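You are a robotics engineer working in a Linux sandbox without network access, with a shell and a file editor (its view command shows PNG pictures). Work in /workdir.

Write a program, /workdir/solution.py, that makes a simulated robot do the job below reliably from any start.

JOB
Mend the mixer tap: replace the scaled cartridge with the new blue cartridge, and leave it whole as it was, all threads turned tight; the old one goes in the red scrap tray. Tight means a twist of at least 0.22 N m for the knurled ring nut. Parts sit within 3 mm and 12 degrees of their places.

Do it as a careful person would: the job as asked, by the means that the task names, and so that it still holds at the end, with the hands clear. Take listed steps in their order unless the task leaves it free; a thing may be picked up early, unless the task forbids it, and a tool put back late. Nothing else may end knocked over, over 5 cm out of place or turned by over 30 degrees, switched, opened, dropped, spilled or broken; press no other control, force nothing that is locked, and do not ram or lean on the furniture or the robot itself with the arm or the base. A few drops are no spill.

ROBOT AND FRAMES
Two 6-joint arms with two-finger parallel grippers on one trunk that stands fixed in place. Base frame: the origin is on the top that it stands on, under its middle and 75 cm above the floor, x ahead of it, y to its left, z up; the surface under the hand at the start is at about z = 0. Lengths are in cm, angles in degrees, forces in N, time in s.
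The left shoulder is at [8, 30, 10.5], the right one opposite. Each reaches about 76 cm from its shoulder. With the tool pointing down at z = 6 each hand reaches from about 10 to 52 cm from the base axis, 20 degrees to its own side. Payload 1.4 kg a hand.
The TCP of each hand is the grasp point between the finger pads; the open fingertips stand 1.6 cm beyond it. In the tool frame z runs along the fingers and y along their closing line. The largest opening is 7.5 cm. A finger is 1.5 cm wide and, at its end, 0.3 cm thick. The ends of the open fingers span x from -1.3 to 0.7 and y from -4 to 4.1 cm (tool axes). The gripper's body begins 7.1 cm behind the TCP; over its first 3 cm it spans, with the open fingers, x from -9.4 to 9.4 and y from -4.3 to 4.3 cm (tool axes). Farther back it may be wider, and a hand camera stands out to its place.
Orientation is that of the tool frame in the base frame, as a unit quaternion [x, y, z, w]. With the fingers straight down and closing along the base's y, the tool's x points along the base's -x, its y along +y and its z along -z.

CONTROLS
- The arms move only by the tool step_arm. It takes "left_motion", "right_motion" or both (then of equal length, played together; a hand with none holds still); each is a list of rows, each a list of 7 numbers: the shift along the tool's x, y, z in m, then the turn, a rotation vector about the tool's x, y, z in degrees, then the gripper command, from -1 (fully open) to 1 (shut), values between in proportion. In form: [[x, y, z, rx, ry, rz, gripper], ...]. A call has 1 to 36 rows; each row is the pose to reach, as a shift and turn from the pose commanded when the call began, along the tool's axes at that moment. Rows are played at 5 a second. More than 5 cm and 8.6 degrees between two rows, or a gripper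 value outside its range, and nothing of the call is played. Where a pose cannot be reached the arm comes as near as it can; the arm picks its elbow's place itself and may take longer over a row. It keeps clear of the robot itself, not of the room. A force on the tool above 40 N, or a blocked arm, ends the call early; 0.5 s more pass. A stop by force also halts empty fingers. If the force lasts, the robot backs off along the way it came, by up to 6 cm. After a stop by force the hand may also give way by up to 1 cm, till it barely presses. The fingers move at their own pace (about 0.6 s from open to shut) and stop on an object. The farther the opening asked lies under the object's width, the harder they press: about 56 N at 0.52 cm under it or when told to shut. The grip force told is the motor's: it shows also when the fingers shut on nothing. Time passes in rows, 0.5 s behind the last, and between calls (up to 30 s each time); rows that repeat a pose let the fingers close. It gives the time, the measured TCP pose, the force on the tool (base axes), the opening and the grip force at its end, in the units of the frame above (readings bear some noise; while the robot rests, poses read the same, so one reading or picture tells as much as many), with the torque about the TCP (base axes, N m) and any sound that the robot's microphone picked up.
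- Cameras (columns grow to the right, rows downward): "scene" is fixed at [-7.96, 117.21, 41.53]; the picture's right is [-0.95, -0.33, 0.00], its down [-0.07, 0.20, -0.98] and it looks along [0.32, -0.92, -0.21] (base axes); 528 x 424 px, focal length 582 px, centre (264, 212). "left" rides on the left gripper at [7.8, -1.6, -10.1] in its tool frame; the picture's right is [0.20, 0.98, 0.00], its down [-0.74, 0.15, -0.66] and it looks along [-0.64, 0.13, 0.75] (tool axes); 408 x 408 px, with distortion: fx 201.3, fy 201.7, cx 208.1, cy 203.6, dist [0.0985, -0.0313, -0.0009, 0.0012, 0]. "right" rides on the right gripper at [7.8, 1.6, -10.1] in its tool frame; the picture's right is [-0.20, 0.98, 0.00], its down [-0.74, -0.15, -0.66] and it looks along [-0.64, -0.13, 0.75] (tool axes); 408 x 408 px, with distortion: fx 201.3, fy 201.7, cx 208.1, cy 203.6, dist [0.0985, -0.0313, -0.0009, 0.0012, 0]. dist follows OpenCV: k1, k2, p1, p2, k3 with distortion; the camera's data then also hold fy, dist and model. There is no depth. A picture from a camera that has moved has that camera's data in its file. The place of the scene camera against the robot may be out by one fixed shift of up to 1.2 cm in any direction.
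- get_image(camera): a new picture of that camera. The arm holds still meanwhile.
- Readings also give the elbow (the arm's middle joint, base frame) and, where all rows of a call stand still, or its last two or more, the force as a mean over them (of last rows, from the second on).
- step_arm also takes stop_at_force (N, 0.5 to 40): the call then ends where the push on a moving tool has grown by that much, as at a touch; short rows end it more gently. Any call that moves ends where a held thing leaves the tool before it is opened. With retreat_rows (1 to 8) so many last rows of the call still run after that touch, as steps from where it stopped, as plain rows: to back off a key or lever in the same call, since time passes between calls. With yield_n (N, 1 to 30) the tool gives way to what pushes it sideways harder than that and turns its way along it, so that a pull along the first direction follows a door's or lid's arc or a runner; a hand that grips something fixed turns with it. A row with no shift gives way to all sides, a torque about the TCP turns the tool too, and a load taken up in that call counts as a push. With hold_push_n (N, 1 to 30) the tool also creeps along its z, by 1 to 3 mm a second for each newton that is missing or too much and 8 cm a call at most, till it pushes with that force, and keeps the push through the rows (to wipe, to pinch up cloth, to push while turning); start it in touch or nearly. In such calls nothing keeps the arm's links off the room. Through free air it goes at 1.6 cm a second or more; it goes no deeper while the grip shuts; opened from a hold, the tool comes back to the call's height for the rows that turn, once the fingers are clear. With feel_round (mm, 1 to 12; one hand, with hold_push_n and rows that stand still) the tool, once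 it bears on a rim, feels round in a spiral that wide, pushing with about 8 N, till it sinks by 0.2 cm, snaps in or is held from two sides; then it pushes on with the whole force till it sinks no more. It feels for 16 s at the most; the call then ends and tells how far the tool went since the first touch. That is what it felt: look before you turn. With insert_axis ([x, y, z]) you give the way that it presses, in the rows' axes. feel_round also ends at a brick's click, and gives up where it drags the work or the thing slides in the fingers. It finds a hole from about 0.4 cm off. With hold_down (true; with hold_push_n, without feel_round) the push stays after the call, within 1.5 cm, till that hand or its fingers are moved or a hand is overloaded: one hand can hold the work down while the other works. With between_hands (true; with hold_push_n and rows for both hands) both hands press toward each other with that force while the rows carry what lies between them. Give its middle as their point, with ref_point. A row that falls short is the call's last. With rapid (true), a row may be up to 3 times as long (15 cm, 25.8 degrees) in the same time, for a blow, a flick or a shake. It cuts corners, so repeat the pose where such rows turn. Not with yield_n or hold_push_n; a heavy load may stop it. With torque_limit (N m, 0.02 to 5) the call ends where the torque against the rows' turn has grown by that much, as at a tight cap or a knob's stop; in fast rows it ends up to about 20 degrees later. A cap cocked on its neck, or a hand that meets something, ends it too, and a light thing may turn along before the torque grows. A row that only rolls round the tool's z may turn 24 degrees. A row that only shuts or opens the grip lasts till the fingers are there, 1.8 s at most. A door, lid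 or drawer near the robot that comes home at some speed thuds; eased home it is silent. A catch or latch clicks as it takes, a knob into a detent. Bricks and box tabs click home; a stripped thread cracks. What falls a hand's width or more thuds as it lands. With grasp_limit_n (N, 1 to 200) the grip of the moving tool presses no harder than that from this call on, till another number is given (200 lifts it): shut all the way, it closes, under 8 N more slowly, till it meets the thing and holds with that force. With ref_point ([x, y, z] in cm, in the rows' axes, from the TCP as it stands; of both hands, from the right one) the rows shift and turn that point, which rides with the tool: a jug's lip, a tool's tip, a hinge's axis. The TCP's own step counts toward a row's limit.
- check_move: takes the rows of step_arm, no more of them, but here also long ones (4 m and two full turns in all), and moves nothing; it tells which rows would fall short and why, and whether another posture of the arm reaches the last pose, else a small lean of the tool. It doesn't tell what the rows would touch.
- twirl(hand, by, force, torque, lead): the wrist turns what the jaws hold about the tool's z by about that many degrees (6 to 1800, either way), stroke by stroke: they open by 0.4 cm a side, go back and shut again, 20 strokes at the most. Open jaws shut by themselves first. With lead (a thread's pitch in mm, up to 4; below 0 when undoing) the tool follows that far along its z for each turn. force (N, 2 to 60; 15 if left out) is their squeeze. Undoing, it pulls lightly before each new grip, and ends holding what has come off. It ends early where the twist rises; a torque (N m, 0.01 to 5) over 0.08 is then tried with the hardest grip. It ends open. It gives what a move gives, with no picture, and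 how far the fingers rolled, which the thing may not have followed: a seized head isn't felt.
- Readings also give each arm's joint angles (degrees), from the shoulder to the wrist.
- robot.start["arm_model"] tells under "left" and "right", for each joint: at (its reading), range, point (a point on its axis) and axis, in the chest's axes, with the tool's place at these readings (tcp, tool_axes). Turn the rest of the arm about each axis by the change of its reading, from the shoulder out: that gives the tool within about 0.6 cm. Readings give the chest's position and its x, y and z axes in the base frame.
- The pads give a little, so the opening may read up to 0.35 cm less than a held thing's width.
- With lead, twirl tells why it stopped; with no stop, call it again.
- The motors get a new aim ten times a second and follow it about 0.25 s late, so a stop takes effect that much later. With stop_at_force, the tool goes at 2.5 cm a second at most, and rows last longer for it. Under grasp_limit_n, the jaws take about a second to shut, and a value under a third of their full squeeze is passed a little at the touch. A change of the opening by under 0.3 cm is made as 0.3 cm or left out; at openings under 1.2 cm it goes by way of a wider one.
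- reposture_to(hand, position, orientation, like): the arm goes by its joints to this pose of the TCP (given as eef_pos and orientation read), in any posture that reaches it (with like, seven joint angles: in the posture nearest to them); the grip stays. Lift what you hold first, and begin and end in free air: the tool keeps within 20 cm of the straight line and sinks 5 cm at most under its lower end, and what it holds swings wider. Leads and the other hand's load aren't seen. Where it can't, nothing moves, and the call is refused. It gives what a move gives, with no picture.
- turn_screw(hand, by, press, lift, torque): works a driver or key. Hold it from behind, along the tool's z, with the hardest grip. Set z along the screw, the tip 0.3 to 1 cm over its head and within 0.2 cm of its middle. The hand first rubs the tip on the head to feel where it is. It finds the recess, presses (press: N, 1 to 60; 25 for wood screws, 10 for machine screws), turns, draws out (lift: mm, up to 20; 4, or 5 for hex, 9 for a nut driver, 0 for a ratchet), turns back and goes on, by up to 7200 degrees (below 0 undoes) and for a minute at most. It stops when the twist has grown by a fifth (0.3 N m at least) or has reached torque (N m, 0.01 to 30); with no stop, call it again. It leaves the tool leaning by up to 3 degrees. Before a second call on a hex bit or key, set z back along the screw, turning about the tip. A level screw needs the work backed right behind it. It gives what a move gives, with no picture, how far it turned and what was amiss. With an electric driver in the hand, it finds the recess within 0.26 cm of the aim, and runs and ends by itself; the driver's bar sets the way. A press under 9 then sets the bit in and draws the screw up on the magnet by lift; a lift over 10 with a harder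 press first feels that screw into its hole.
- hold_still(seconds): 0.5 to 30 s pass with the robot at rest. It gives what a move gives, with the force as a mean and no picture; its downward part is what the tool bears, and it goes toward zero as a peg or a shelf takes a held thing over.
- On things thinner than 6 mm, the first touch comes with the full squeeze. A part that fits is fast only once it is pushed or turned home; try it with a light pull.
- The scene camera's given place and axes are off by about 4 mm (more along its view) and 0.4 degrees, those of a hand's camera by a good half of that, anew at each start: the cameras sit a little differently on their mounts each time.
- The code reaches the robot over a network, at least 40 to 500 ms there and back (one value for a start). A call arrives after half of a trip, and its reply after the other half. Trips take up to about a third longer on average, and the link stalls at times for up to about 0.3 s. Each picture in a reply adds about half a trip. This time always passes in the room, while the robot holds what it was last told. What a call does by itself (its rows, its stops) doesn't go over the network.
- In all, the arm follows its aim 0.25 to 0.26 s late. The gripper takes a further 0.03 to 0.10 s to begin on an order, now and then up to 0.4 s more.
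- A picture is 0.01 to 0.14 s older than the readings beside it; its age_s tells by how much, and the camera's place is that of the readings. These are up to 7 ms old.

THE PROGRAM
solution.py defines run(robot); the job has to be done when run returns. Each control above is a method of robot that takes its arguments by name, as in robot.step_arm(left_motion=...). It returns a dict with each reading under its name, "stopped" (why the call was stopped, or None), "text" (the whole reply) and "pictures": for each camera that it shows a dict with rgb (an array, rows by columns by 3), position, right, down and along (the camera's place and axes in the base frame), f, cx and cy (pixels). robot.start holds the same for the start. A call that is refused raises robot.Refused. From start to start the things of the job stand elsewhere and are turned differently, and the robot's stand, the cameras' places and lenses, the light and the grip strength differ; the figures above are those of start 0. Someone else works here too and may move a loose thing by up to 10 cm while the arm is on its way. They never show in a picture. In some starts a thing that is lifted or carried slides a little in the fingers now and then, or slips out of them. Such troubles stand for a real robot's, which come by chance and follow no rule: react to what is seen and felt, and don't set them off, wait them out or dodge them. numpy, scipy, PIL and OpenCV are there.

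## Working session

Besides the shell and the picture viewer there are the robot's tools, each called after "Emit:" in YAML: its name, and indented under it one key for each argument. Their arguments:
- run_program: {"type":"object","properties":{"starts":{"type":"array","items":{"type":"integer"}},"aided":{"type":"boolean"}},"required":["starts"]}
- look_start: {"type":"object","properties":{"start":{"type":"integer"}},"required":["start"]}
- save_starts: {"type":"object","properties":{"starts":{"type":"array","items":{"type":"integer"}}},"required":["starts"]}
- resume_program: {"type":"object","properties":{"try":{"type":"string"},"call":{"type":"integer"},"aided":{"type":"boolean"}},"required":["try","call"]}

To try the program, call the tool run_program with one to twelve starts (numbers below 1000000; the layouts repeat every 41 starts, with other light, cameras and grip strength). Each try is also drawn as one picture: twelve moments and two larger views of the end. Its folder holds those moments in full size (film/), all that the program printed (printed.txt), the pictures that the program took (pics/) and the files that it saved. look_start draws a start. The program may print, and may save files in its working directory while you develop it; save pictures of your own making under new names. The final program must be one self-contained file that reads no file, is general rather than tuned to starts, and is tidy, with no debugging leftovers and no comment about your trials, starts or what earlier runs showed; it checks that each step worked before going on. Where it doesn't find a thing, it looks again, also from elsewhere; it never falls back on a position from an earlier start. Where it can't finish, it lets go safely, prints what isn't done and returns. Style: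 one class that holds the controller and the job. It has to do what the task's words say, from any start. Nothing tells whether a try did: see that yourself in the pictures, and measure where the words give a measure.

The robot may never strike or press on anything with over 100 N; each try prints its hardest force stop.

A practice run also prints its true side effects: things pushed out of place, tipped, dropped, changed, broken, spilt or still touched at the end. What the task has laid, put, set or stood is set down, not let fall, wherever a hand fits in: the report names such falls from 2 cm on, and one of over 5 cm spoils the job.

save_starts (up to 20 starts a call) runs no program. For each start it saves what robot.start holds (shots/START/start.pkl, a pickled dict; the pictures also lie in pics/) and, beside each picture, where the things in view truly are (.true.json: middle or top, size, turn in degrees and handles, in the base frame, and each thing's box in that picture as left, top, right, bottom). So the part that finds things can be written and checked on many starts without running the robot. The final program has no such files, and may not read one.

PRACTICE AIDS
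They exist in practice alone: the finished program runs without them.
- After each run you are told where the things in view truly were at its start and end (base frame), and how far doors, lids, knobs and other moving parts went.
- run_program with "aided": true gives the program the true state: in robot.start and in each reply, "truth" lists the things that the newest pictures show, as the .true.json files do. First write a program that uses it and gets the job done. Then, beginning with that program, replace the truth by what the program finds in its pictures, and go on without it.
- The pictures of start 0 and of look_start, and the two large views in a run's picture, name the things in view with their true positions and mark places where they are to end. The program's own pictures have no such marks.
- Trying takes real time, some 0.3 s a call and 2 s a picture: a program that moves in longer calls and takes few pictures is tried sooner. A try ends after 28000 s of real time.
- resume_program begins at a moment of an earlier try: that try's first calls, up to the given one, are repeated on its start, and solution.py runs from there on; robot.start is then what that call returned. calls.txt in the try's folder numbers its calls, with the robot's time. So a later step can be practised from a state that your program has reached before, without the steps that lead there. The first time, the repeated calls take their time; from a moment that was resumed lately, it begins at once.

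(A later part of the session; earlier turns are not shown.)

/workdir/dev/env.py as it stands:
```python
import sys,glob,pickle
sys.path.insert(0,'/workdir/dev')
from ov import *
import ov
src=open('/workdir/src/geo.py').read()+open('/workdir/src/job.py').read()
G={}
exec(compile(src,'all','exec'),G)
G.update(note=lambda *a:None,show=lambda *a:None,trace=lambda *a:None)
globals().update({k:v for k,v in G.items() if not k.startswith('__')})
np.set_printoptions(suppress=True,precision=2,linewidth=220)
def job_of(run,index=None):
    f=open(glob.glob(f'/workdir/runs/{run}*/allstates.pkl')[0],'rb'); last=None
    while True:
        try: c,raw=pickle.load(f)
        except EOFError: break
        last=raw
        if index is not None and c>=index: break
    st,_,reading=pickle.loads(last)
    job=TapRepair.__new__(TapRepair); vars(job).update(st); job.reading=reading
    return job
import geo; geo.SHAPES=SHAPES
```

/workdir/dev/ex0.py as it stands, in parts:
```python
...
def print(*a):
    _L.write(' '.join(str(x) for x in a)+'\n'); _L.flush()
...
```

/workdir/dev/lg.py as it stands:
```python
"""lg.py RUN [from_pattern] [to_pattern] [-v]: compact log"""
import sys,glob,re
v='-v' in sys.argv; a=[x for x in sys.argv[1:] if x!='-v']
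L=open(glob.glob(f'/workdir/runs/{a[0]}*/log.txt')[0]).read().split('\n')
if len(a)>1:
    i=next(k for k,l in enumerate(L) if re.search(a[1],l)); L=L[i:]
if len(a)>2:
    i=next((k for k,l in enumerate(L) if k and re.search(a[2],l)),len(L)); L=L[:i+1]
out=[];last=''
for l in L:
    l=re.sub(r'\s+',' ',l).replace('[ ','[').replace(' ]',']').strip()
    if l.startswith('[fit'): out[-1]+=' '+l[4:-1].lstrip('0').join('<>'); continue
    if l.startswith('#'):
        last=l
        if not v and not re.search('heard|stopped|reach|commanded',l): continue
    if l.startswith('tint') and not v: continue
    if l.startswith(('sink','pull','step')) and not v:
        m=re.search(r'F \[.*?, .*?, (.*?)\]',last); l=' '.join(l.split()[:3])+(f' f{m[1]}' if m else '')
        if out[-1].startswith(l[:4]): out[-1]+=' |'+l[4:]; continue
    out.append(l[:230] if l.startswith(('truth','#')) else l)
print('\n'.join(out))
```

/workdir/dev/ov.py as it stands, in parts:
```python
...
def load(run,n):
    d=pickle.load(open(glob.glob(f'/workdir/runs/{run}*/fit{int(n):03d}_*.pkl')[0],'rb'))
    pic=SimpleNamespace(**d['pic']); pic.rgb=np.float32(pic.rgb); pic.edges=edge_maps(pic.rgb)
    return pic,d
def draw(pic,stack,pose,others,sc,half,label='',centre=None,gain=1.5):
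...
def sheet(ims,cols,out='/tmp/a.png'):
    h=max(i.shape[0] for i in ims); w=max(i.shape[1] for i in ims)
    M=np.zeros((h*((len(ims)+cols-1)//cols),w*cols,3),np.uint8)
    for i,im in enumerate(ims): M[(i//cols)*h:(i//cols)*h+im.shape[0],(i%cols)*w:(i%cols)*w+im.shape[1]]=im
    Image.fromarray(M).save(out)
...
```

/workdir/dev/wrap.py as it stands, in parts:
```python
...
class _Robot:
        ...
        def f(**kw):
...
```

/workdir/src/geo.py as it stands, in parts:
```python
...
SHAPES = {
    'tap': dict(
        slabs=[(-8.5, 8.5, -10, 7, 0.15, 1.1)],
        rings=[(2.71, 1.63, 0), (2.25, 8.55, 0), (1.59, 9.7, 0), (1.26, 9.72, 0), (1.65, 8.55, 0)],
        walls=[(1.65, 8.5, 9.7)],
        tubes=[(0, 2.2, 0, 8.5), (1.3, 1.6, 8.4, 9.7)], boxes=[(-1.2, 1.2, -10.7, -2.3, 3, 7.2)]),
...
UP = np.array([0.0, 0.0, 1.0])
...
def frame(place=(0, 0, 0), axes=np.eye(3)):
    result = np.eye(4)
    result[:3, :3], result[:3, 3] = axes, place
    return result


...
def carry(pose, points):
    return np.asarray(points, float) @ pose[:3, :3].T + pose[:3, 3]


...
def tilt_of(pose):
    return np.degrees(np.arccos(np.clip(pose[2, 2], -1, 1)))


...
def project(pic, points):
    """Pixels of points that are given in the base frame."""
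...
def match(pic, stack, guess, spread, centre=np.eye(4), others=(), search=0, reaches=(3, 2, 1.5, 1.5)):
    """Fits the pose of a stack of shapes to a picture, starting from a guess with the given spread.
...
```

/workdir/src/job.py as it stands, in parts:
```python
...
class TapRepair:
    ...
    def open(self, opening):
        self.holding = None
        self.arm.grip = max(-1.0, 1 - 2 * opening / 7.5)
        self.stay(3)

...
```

Emit:
run_program:
  starts: [41]
  aided: true

```text
start 41: the program ran to its end; ended at 527 s after 140 calls; force stops 0; side effects: none; picture: runs/020_start41/film.png
truly, at the start (base frame, cm): mixer tap middle [30.4, 15.0, 4.9], turned -64.0 degrees; blue cartridge middle [36.5, 39.3, 4.5], turned -102.0 degrees; red collar ring middle [32.0, 15.8, 11.2], turned -64.0 degrees; dome cover middle [32.0, 15.8, 9.6], turned -64.0 degrees; mixer lever middle [29.5, 14.6, 13.2], turned -64.0 degrees; red scrap tray top [30.2, -8.5, 0.4], turned -78.0 degrees; mixer tap leaflet middle [56.8, 15.6, 13.3], turned -91.0 degrees; spare parts board middle [31.1, 46.5, 0.6], turned -102.0 degrees; red scrap tray middle [30.2, -8.5, 1.1], turned -78.0 degrees
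truly, at the end (base frame, cm): mixer tap middle [30.4, 15.0, 4.9], turned -64.0 degrees; blue cartridge middle [36.5, 39.2, 4.5], turned -102.0 degrees; red collar ring middle [32.0, 15.8, 11.2], turned -64.0 degrees; dome cover middle [32.0, 15.8, 9.6], turned -64.0 degrees; mixer lever middle [15.2, 45.9, 1.1], turned -46.0 degrees; scaled cartridge middle [31.8, 15.7, 10.1], turned -64.0 degrees; red scrap tray top [30.2, -8.5, 0.4], turned -78.0 degrees; red scrap tray middle [30.2, -8.5, 1.1], turned -78.0 degrees
^^^^^^^^^^^^^^^^^^^^^^^^^^
                                           orientation=self.read('orientation').tolist(),
                                           ^^^^^^^^^^^^^^^^^^^^^^^^^^^^^^^^^^^^^^^^^^^^^^
                                           like=self.read('joint angles').tolist())
                                           ^^^^^^^^^^^^^^^^^^^^^^^^^^^^^^^^^^^^^^^^
  File "solution.py", line 1524, in f
    out = getattr(s._r, k)(**kw); _S.calls += 1
           ~~~~~~~~~~~~^^
Refused: it found no way there; nothing moved
```

```bash
cd /workdir && python3 dev/lg.py 020 "slab board" | cut -c1-330 | head -90
```

```text
slab board [29.25 47.] -102.00 0.73
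fits [0.92, 0.65, 0.92, 0.65] [29.36 46.73 0.34] -101.39 <9>
search new cartridge [29.36 46.73 0.34] 17 [(array([35.17, 39.21, 4.68]), 59, 0.84), (array([24.38, 35.22, 3.79]), 2, 0.49), (array([46.18, 30.38, 1.63]), 2, 0.37)] <10>
examine new cartridge [35.34 39.09 4.78] ['t0 s0.77 e52', 't90 s0.46 e6'] <11>
examine new cartridge [35.23 39.24 4.78] ['t0 s0.82 e46', 't91 s0.37 e2'] <12>
examine new cartridge [35.2 39.12 4.97] ['t1 s0.76 e51', 't91 s0.49 e7'] <13>
===== 1 remove ['lever'] call 27 cpu 11.34
GRASP lever [-0. -0.1 1.85 0. 0. 90.]
track plate [-0. -0.03 0.03 0.08 -0.15 -0.06] support 0.72 303 <14>
track plate [-0.04 0.06 0.05 0.06 -0.23 0.09] support 0.67 287 <15>
#36 t86.8 n11 l [30.51 15.64 16.61] err [0.06 -0.01 0.05] [-0.4 -0.7 -0.1] F [-5.0, 1.9, -3.6] T [-0.06, -0.03, -0.03] w 3.71 56.30 ['heard: pop']
truth mixer.leve [29.6, 14.5, 16.3] y-64 t1
held lever [-0.04 0.01 0.03 0.07 1.46 -0.66] support 0.74 99 <16>
track plate [-0.08 -0.1 0.03 0.01 -0.14 -0.05] support 0.75 169 <17>
clearest 17.16 [22.69 47.28 1.51] 111.00 [0.59 0. 1.92 0. 42. 0.]
truth mixer.leve [23.1, 50.0, 4.8] y-160 t3
held lever [-0.03 -0. 0.02 0.03 -0.27 0.11] support 0.68 99 <18>
sink 1.20 1.25 f0.4 | 0.90 0.96 f1.5 | 0.60 0.64 f0.8 | 0.54 0.43 f1.4 | 0.24 0.20 f2.1 | -0.06 0.15 f10.1
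truth mixer.leve [23.3, 49.9, 2.3] y-160 t0
spot lever [22.59 47.2 1.63] -159.09 tilt 0.02 moved [-0.07 -0.06 -0.01] support 0.59 118 <19>
GRASP lever [0. -0.6 2.12 32.82 32.9 -85.5]
spot lever [22.58 47.02 1.61] -158.26 tilt 0.01 moved [-0. -0.18 -0.02] support 0.71 90 <20>
spot lever [22.68 47.11 1.68] -158.02 tilt 0.14 moved [0.09 0.09 0.07] support 0.86 81 <21>
truth blue.cart [36.5, 39.2, 4.5] y-102 t0; mixer.leve [24.4, 47.5, 7.9] y-157 t89
sink 1.20 1.35 f0.7 | 0.90 1.02 f0.9 | 0.60 0.55 f0.1 | 0.54 0.55 f0.8 | 0.48 0.41 f-1.8 | 0.18 0.18 f2.0 | -0.12 0.06 f6.6 | -0.42 0.01 f10.2
truth mixer.leve [23.6, 47.6, 5.8] y-159 t90
truth mixer.leve [24.4, 45.8, 5.8] y-159 t92
===== flipped lever
truth mixer.leve [15.2, 45.9, 1.1] y-46 t19
search lever [22.02 48.8 3.68] 13 [(array([13.29, 45.73, 1.77]), 16, 0.58), (array([13.29, 45.74, 1.74]), 15, 0.57), (array([26.84, 34.85, 1.94]), 12, 0.55)] <22>
examine lever [13.74 45.96 1.84] ['t0 s0.45 e9', 't91 s0.34 e-1', 't91 s0.38 e2', 't179 s0.48 e8'] <23>
examine lever [13.53 45.63 1.8] ['t1 s0.58 e17', 't90 s0.48 e6', 't90 s0.47 e4', 't179 s0.40 e1'] <24>
examine lever [13.65 46.22 1.42] ['t0 s0.62 e21', 't90 s0.58 e12', 't91 s0.49 e11', 't179 s0.58 e19'] <25>
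clearest 40.57 [15.79 48.03 0.23] -49.75 [-0.1 -0.18 1.86 3.14 -5.44 59.94]
GRASP lever [-0.1 -0.18 1.86 3.45 -5.22 59.92]
spot lever [16.08 47.98 0.42] -48.41 tilt 0.59 moved [0.29 -0.04 0.19] support 0.45 115 <26>
search lever [15.79 48.02 0.23] 16 [(array([13.23, 45.96, 1.52]), 19, 0.54), (array([13.23, 45.95, 1.52]), 18, 0.53), (array([31.55, 36.01, 2.]), 13, 0.7)] <27>
examine lever [13.33 46.31 1.36] ['t1 s0.48 e11', 't88 s0.35 e-1', 't91 s0.43 e7', 't179 s0.53 e13'] <28>
examine lever [13.53 45.69 1.76] ['t1 s0.49 e13', 't88 s0.43 e1', 't90 s0.60 e5', 't179 s0.43 e4'] <29>
examine lever [32.56 35.1 2.95] ['t1 s0.30 e-10', 't95 s0.61 e19', 't92 s0.47 e8', 't180 s0.27 e-13'] <30>
examine lever [31.2 34.63 3.01] ['t0 s0.38 e-4', 't91 s0.50 e7', 't91 s0.45 e3', 't179 s0.36 e-6'] <31>
examine lever [33.03 36.1 3.05] ['t0 s0.38 e-6', 't90 s0.44 e-1', 't90 s0.24 e-12', 't180 s0.27 e-14'] <32>
search lever [16.59 52.68 0.] 14 [(array([12.34, 44.95, 1.86]), 30, 0.67), (array([13.44, 46.2 , 1.42]), 10, 0.53), (array([19.2 , 53.47, 3.06]), 5, 0.6)] <33>
search lever [13.02 42.14 0.] 23 [(array([13.36, 45.94, 2.05]), 20, 0.6), (array([13.38, 45.24, 2.87]), 17, 0.59), (array([13.49, 46.06, 1.88]), 15, 0.55)] <34>
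search lever [27.67 42.52 0.] 21 [(array([33.3 , 35.5 , 1.94]), 19, 0.66), (array([11.64, 44.2 , 1.96]), 18, 0.89), (array([23.82, 37.41, 1.93]), 18, 0.67)] <35>
search lever [1.68 54.64 0.] 5 [(array([15.88, 48.98, 2.]), 7, 0.66), (array([16.08, 49.28, 2.]), 6, 0.69), (array([5.97, 79.14, 1.61]), 2, 0.42)] <36>
truth scale.cart [31.8, 15.7, 10.1] y-64 t0
search lever [20.02 30.02 0.] 24 [(array([13.42, 46.29, 1.85]), 21, 0.65), (array([13.41, 46.29, 1.85]), 21, 0.64), (array([31.87, 35.06, 1.97]), 17, 0.57)] <37>
search lever [28.39 61.97 0.] 6 [(array([39.44, 49.59, 3.07]), 2, 0.43), (array([41.85, 66.83, 1.97]), -8, 0.0), (array([40.41, 54.2 , 3.07]), -9, 0.34)] <38>
search lever [30.92 27.84 0.] 24 [(array([51.32, 3.86, 2.]), 13, 0.87), (array([33.51, 34.99, 2.02]), 12, 0.47), (array([39.08, 38.37, 1.41]), 12, 0.55)] <39>
search lever [41.37 46.5 0.] 9 [(array([50.17, 35.16, 1.98]), 9, 0.56), (array([45.96, 28.82, 1.64]), 5, 0.46), (array([40.39, 49.13, 3.15]), 5, 0.42)] <40>
search lever [13.02 17.9 0.] 24 [(array([46.82, 24.83, 1.54]), 14, 0.82), (array([-3.23, -2.16, 1.98]), 13, 0.79), (array([46.73, 19.74, 1.56]), 10, 0.68)] <41>
examine lever [48.25 26.7 2.11] ['t2 s0.41 e2', 't92 s0.49 e4', 't91 s0.51 e8', 't180 s0.34 e-5'] <42>
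examine lever [48.41 24.39 1.95] ['t1 s0.34 e-12', 't90 s0.47 e4', 't96 s0.49 e5', 't180 s0.37 e-8'] <43>
search lever [25.17 13.95 0.] 24 [(array([22.28, -8.54, 1.92]), 27, 0.59), (array([23.23, -12.57, 1.9]), 24, 0.6), (array([21.94, -6.78, 1.95]), 21, 0.54)] <44>
search lever [44.87 26.62 0.] 15 [(array([41.05, 48.48, 2.97]), 9, 0.82), (array([47.9 , 5.95, 2.]), 8, 0.52), (array([50.69, 2.79, 2.01]), 8, 0.58)] <45>
search lever [14.57 6.53 0.] 24 [(array([23.46, -12.24, 1.9]), 33, 0.61), (array([23.45, -12.23, 1.91]), 33, 0.6), (array([23.45, -12.21, 1.92]), 33, 0.61)] <46>
examine lever [-2.32 -6.43 1.97] ['t0 s0.33 e-1', 't89 s0.50 e9', 't94 s0.51 e18', 't179 s0.29 e-7'] <47>
#137 t524.5 n23 l [-5.06 -6.76 12.5] err [2.1 1.65 5.45] [-6.7 -1.6 -54.8] F [-1.4, -2.8, 1.6] T [-0.06, 0.0, -0.07] w 7.49 0.10 ["left hand out of reach, approached as far as the arm can: row 9 (row 9: the arm would meet the robo
examine lever [-0.23 -9.78 1.96] ['t0 s0.23 e-18', 't90 s0.39 e-3', 't90 s0.29 e-8', 't180 s0.15 e-27'] <48>
Traceback (most recent call last):
File "solution.py", line 1558, in run
EXTRA(job) if EXTRA else job.work()
~~~~~^^^^^
File "solution.py", line 1580, in EXTRA
job.put_by(name); break
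~~~~~~~~~~^^^^^^
File "solution.py", line 1202, in put_by
self.gather(name)
~~~~~~~~~~~^^^^^^
File "solution.py", line 1137, in gather
self.pick_up(name, inv(pose) @ ground @ self.clearest(name, options, PARTS[name].width + 2.2)[1][0])
~~~~~~~~~~~~^^^^^^^^^^^^^^^^^^^^^^^^^^^^^^^^^^^^^^^^^^^^^^^^^^^^^^^^^^^^^^^^^^^^^^^^^^^^^^^^^^^^^^^^
File "solution.py", line 1076, in pick_up
self.grasp(name, grip)
~~~~~~~~~~^^^^^^^^^^^^
File "solution.py", line 1012, in grasp
self.come_to(name, grip, PARTS[name].width + 2.2)
~~~~~~~~~~~~^^^^^^^^^^^^^^^^^^^^^^^^^^^^^^^^^^^^^
File "solution.py", line 990, in come_to
pose = self.sight(name)
File "solution.py", line 902, in sight
self.find_part(name)
~~~~~~~~~~~~~~^^^^^^
File "solution.py", line 867, in find_part
pic = self.view(spot, 19.0 if norm(spot - arm.base) > 18 else 12.5, 3.0)
File "solution.py", line 683, in view
self.travel(upright([*point[:2], height], bearing_of(outward) + azimuth) @ frame([-back, 0, 0], DOWN),
~~~~~~~~~~~^^^^^^^^^^^^^^^^^^^^^^^^^^^^^^^^^^^^^^^^^^^^^^^^^^^^^^^^^^^^^^^^^^^^^^^^^^^^^^^^^^^^^^^^^^^
opening=None if self.holding else 7.5)
```

```bash
cd /workdir && python3 dev/lg.py 020 "spot lever .22.68" "===== flipped" -v | cut -c1-200; ls runs/020_start41/pics | sed -n 18,32p; python3 - <<'EOF'
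import glob,numpy as np,cv2,sys
from PIL import Image
sys.path.insert(0,'/workdir/dev')
from ov import *
fs=sorted(glob.glob('/workdir/runs/020_start41/pics/*left.png'))
print([f.split('/')[-1][:3] for f in fs][:34])
ims=[np.ascontiguousarray(np.array(Image.open(f).convert('RGB'))[::-1,::-1]) for f in fs[18:26]]
sheet(ims,4)
EOF
```

```text
spot lever [22.68 47.11 1.68] -158.02 tilt 0.14 moved [0.09 0.09 0.07] support 0.86 81 <21>
tint lever [0.05 0.]
#58 t124.9 n2 l [22.45 47.65 3.8] err [-0.03 -0.1 0.45] [-0.5 -0.3 -0.2] F [-1.0, 4.8, 8.8] T [1.22, 0.21, 0.23] w 5.89 0.10
#59 t126.0 n2 l [22.45 47.65 3.8] err [-0.03 -0.13 0.4] [-0.5 -0.4 -0.2] F [-3.7, 4.9, 14.7] T [1.78, 0.24, 0.37] w 5.89 0.10
#60 t127.1 n2 l [22.45 47.65 3.8] err [-0.01 -0.13 0.35] [-0.4 -0.5 -0.] F [-4.0, 2.0, 16.3] T [1.87, 0.24, 0.43] w 5.89 0.10
#61 t128.2 n2 l [22.45 47.65 3.8] err [-0. -0.13 0.34] [-0.5 -0.5 -0.] F [-4.9, 0.5, 17.5] T [2.04, 0.17, 0.43] w 5.89 0.10
#62 t129.3 n2 l [22.45 47.65 3.8] err [-0.01 -0.14 0.36] [-0.8 -0.4 0.1] F [-5.8, 1.0, 20.4] T [2.28, 0.22, 0.44] w 5.89 0.10
#63 t131.7 n7 l [22.45 47.65 3.8] err [0.63 0.04 0.21] [0.1 -2.6 0.3] F [0.0, 4.2, 16.8] T [1.84, 0.27, -0.24] w 3.74 55.70
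#64 t134.4 n10 l [22.45 47.65 7.7] err [0.22 0.43 -1.31] [1.2 1. 0.3] F [-0.3, 0.0, -3.0] T [0.05, -0.08, -0.01] w 3.74 55.60
#65 t138.3 n16 l [22.9 46.25 6.52] err [0.78 0.1 -0.37] [0.2 -1.9 0.6] F [-0.8, 1.2, 1.4] T [-0.09, -0.02, -0.04] w 3.74 56.30
truth blue.cart [36.5, 39.2, 4.5] y-102 t0; mixer.leve [24.4, 47.5, 7.9] y-157 t89
#67 t140.0 n3 l [22.9 46.25 5.42] err [0.57 0.03 -0.37] [0.3 -1.6 0.9] F [-0.8, 0.3, 1.1] T [-0.12, 0.05, -0.03] w 3.74 55.70
#68 t141.3 n2 l [22.9 46.25 5.42] err [0.32 0.16 -0.23] [0.7 -1.2 0.6] F [0.6, 0.0, -1.3] T [-0.09, -0.11, 0.03] w 3.74 55.90
#69 t142.6 n2 l [22.9 46.25 5.42] err [0.05 0.1 -0.01] [0.2 -0.2 0.3] F [0.6, -1.1, -4.9] T [-0.03, -0.07, 0.03] w 3.74 55.60
#70 t143.7 n2 l [22.9 46.25 5.12] err [0.01 0.13 0.15] [0.2 -0. 0.3] F [0.3, -1.2, 0.7] T [-0.07, 0.04, 0.03] w 3.74 56.00
sink 1.20 1.35 [0.01 0.13]
#71 t144.8 n2 l [22.9 46.25 4.82] err [0. 0.06 0.12] [0.1 0.2 0.1] F [-0.6, 0.1, 0.9] T [-0.06, 0.01, 0.0] w 3.74 55.50
sink 0.90 1.02 [0. 0.06]
#72 t145.9 n2 l [22.9 46.25 4.52] err [-0.12 -0.02 -0.05] [0.2 0.2 -0.1] F [1.1, 0.1, 0.1] T [-0.05, 0.0, 0.04] w 3.74 55.60
sink 0.60 0.55 [-0.12 -0.02]
#73 t147.0 n2 l [22.9 46.25 4.46] err [-0.1 -0.01 0.01] [0.1 0. -0.3] F [-1.1, -0.2, 0.8] T [-0.02, -0.01, 0.0] w 3.74 55.70
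sink 0.54 0.55 [-0.1 -0.01]
#74 t148.2 n2 l [22.9 46.25 4.4] err [-0.05 -0.03 -0.07] [0.1 0.4 -0.2] F [-3.8, 0.5, -1.8] T [-0.04, 0.0, -0.01] w 3.74 55.70
sink 0.48 0.41 [-0.05 -0.03]
#75 t149.3 n2 l [22.9 46.25 4.1] err [0.05 -0.03 0.] [0.1 0.4 -0.2] F [-0.9, -0.4, 2.0] T [-0.06, 0.06, -0.01] w 3.74 55.80
sink 0.18 0.18 [0.05 -0.03]
#76 t150.4 n2 l [22.9 46.25 3.8] err [-0.02 0.04 0.18] [0.4 0.6 -0.3] F [-0.2, -2.1, 6.6] T [-0.11, 0.04, -0.02] w 3.74 56.00
sink -0.12 0.06 [-0.02 0.04]
#77 t151.5 n2 l [22.9 46.25 3.5] err [-0.16 0.29 0.43] [1.4 0.8 -0.2] F [0.3, -4.7, 10.2] T [-0.05, 0.05, 0.0] w 3.71 55.30
sink -0.42 0.01 [-0.16 0.29]
#78 t152.8 n3 l [22.9 46.25 3.98] err [-0.1 0.38 0.03] [1.4 0.4 0.1] F [-0.3, -1.3, -2.5] T [0.11, 0.0, 0.06] w 3.71 55.00
truth mixer.leve [23.6, 47.6, 5.8] y-159 t90
#80 t154.7 n4 l [22.9 46.25 3.98] err [0.05 0.28 0.02] [0.9 0.3 -0.1] F [-4.2, -0.9, 0.0] T [0.06, 0.01, -0.02] w 3.78 6.30
#81 t159.4 n20 l [23.68 44.21 3.67] err [0.01 0.49 0.27] [2. 0.4 -0.3] F [-4.9, 2.1, 1.3] T [-0.04, 0.0, -0.04] w 3.78 6.80
truth mixer.leve [24.4, 45.8, 5.8] y-159 t92
#83 t161.9 n4 l [23.68 44.21 3.67] err [-0. 0.56 0.3] [2. 0.3 -0.2] F [-1.1, 0.8, 0.4] T [-0.02, -0.03, -0.02] w 5.07 0.00
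#84 t164.0 n7 l [23.68 44.21 7.17] err [-0. 0.22 -0.01] [1.1 0.3 -0.2] F [-0.7, 0.1, -3.2] T [0.07, -0.01, -0.01] w 5.07 0.10
===== flipped lever
017_left.png
019_left.json
019_left.png
022_left.json
022_left.png
025_left.json
025_left.png
027_left.json
027_left.png
030_left.json
030_left.png
033_left.json
033_left.png
036_left.json
036_left.png
['000', '006', '009', '011', '014', '017', '019', '022', '025', '027', '030', '033', '036', '039', '042', '050', '053', '066', '070', '073', '084', '099', '103', '108', '111', '113', '116', '118', '121', '124', '126', '129', '131', '134']
```

View /tmp/a.png

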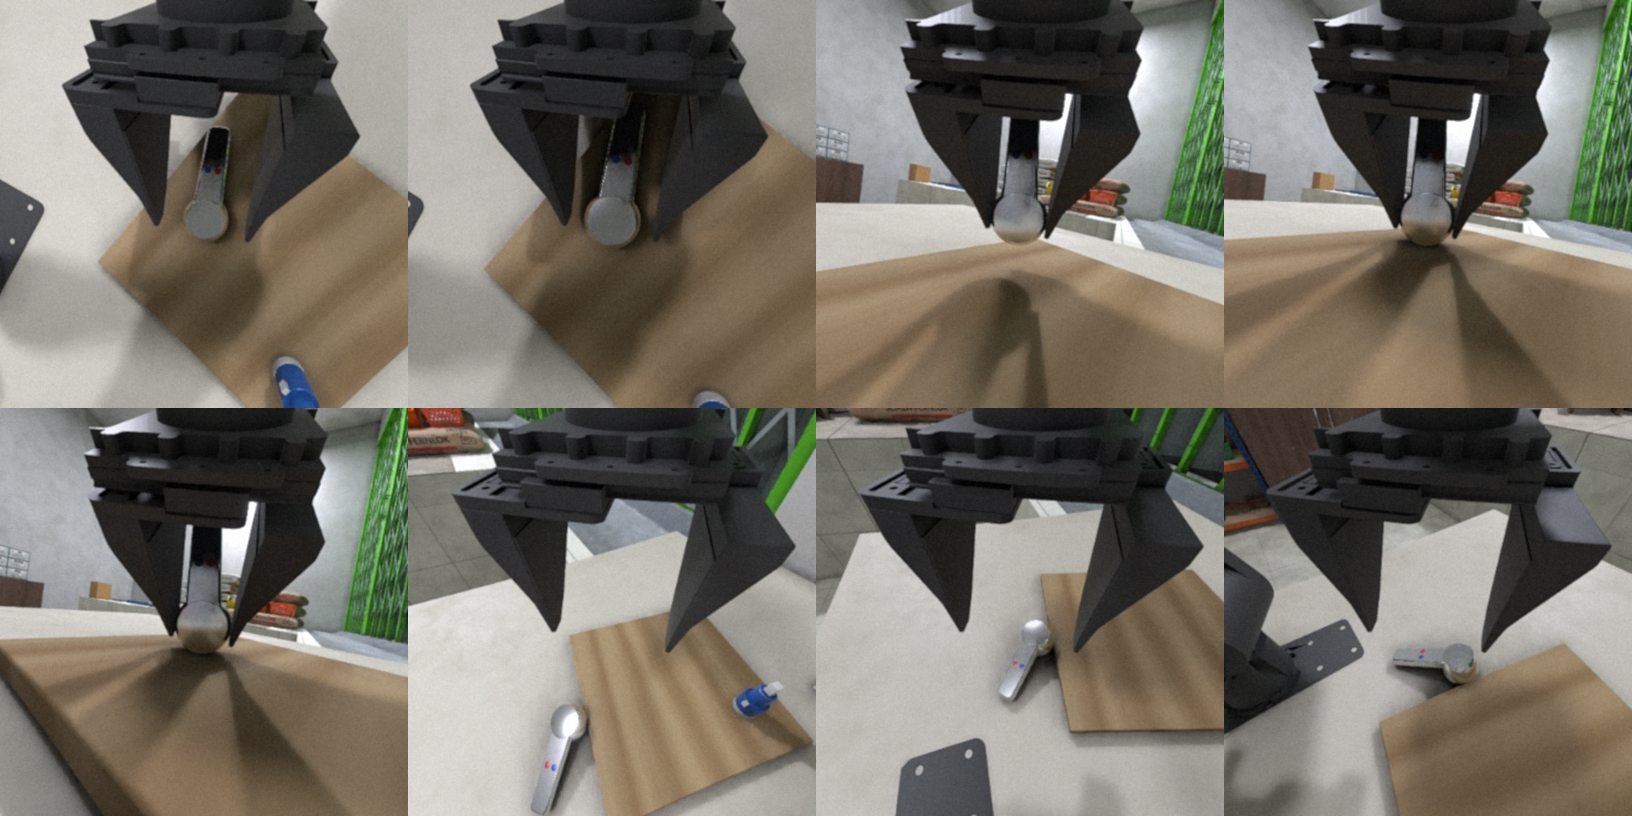

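```bash
cd /workdir && cat > /tmp/lv.py <<'EOF'
import sys; sys.path.insert(0,'/workdir/dev')
from env import *
C=[]
for f in sorted(glob.glob('/workdir/runs/01[789]*/fit*_lev.pkl')+glob.glob('/workdir/runs/020*/fit*_lev.pkl')):
    run=f.split('/')[-2]; n=int(f.split('fit')[-1][:3])
    d=pickle.load(open(f,'rb'))
    if len(d['stack'])==1 and not d['holding'] and d['fit'] and d['fit']['support']>0.55 and d['fit']['pose'][2,3]<4 and tilt_of(d['fit']['pose'])<5 and not (run.startswith('020') and n>21):
        C.append(load(run,n))
print(len(C))
def shape(w0,w1,z0,z1,L,rt,zt,rb):
    return dict(SHAPES['lever'],rings=[(rb,0.1,0),(rt,zt,0)],walls=[(rb,0,1.6)],lines=[((s*w0,-1.9,z0),(s*w1,-L+0.4,z1)) for s in (-1,1)]+[((-w1+0.3,-L,z1),(w1-0.3,-L,z1))],boxes=[(-0.75,0.75,-7.3,0,1.7,1.9)])
def total(p):
    SHAPES['x']=shape(*p); s=[]
    for pic,d in C:
        f=match(pic,{'x':0.0},d['fit']['pose'],(1,1,0.12,0.4,0.4,4),frame(UP),(),0,(2,1.5,1.5)); s.append((f.score,f.support))
    return np.mean(s,0)
p=np.array([1.0,1.0,2.1,2.1,7.5,1.6,2.38,1.9]); best=total(p); print(p,best)
for it,h in enumerate((0.1,0.1,0.05,0.05)):
    for k in range(len(p)):
        for sg in (1,-1):
            while True:
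                q=p.copy(); q[k]+=sg*h; t=total(q)
                if t[0]>best[0]+0.1: p,best=q,t
                else: break
    print(p,best)
SHAPES['x']=shape(*p)
ims=[]
for pic,d in C[::max(1,len(C)//6)][:6]:
    f=match(pic,{'x':0.0},d['fit']['pose'],(1,1,0.12,0.4,0.4,4),frame(UP),(),0,(2,1.5,1.5))
    c=project(pic,carry(f.pose,[[0,-3,2]]))[0]
    ims+= [draw(pic,{},f.pose,[],2.5,80,'',c,1.3),draw(pic,{'x':0.0},f.pose,[],2.5,80,f'{f.support:.2f}',c,1.3)]
sheet(ims,4)
EOF
python3 /tmp/lv.py
```

```text
45
[1.   1.   2.1  2.1  7.5  1.6  2.38 1.9 ] [40.24  0.74]
[1.   0.8  2.1  2.   7.5  1.6  2.38 1.9 ] [45.31  0.81]
[1.   0.8  2.2  1.9  7.5  1.6  2.38 1.9 ] [45.78  0.81]
[1.   0.8  2.2  1.9  7.55 1.6  2.38 1.9 ] [46.06  0.82]
[1.   0.8  2.2  1.9  7.55 1.6  2.38 1.9 ] [46.06  0.82]
```

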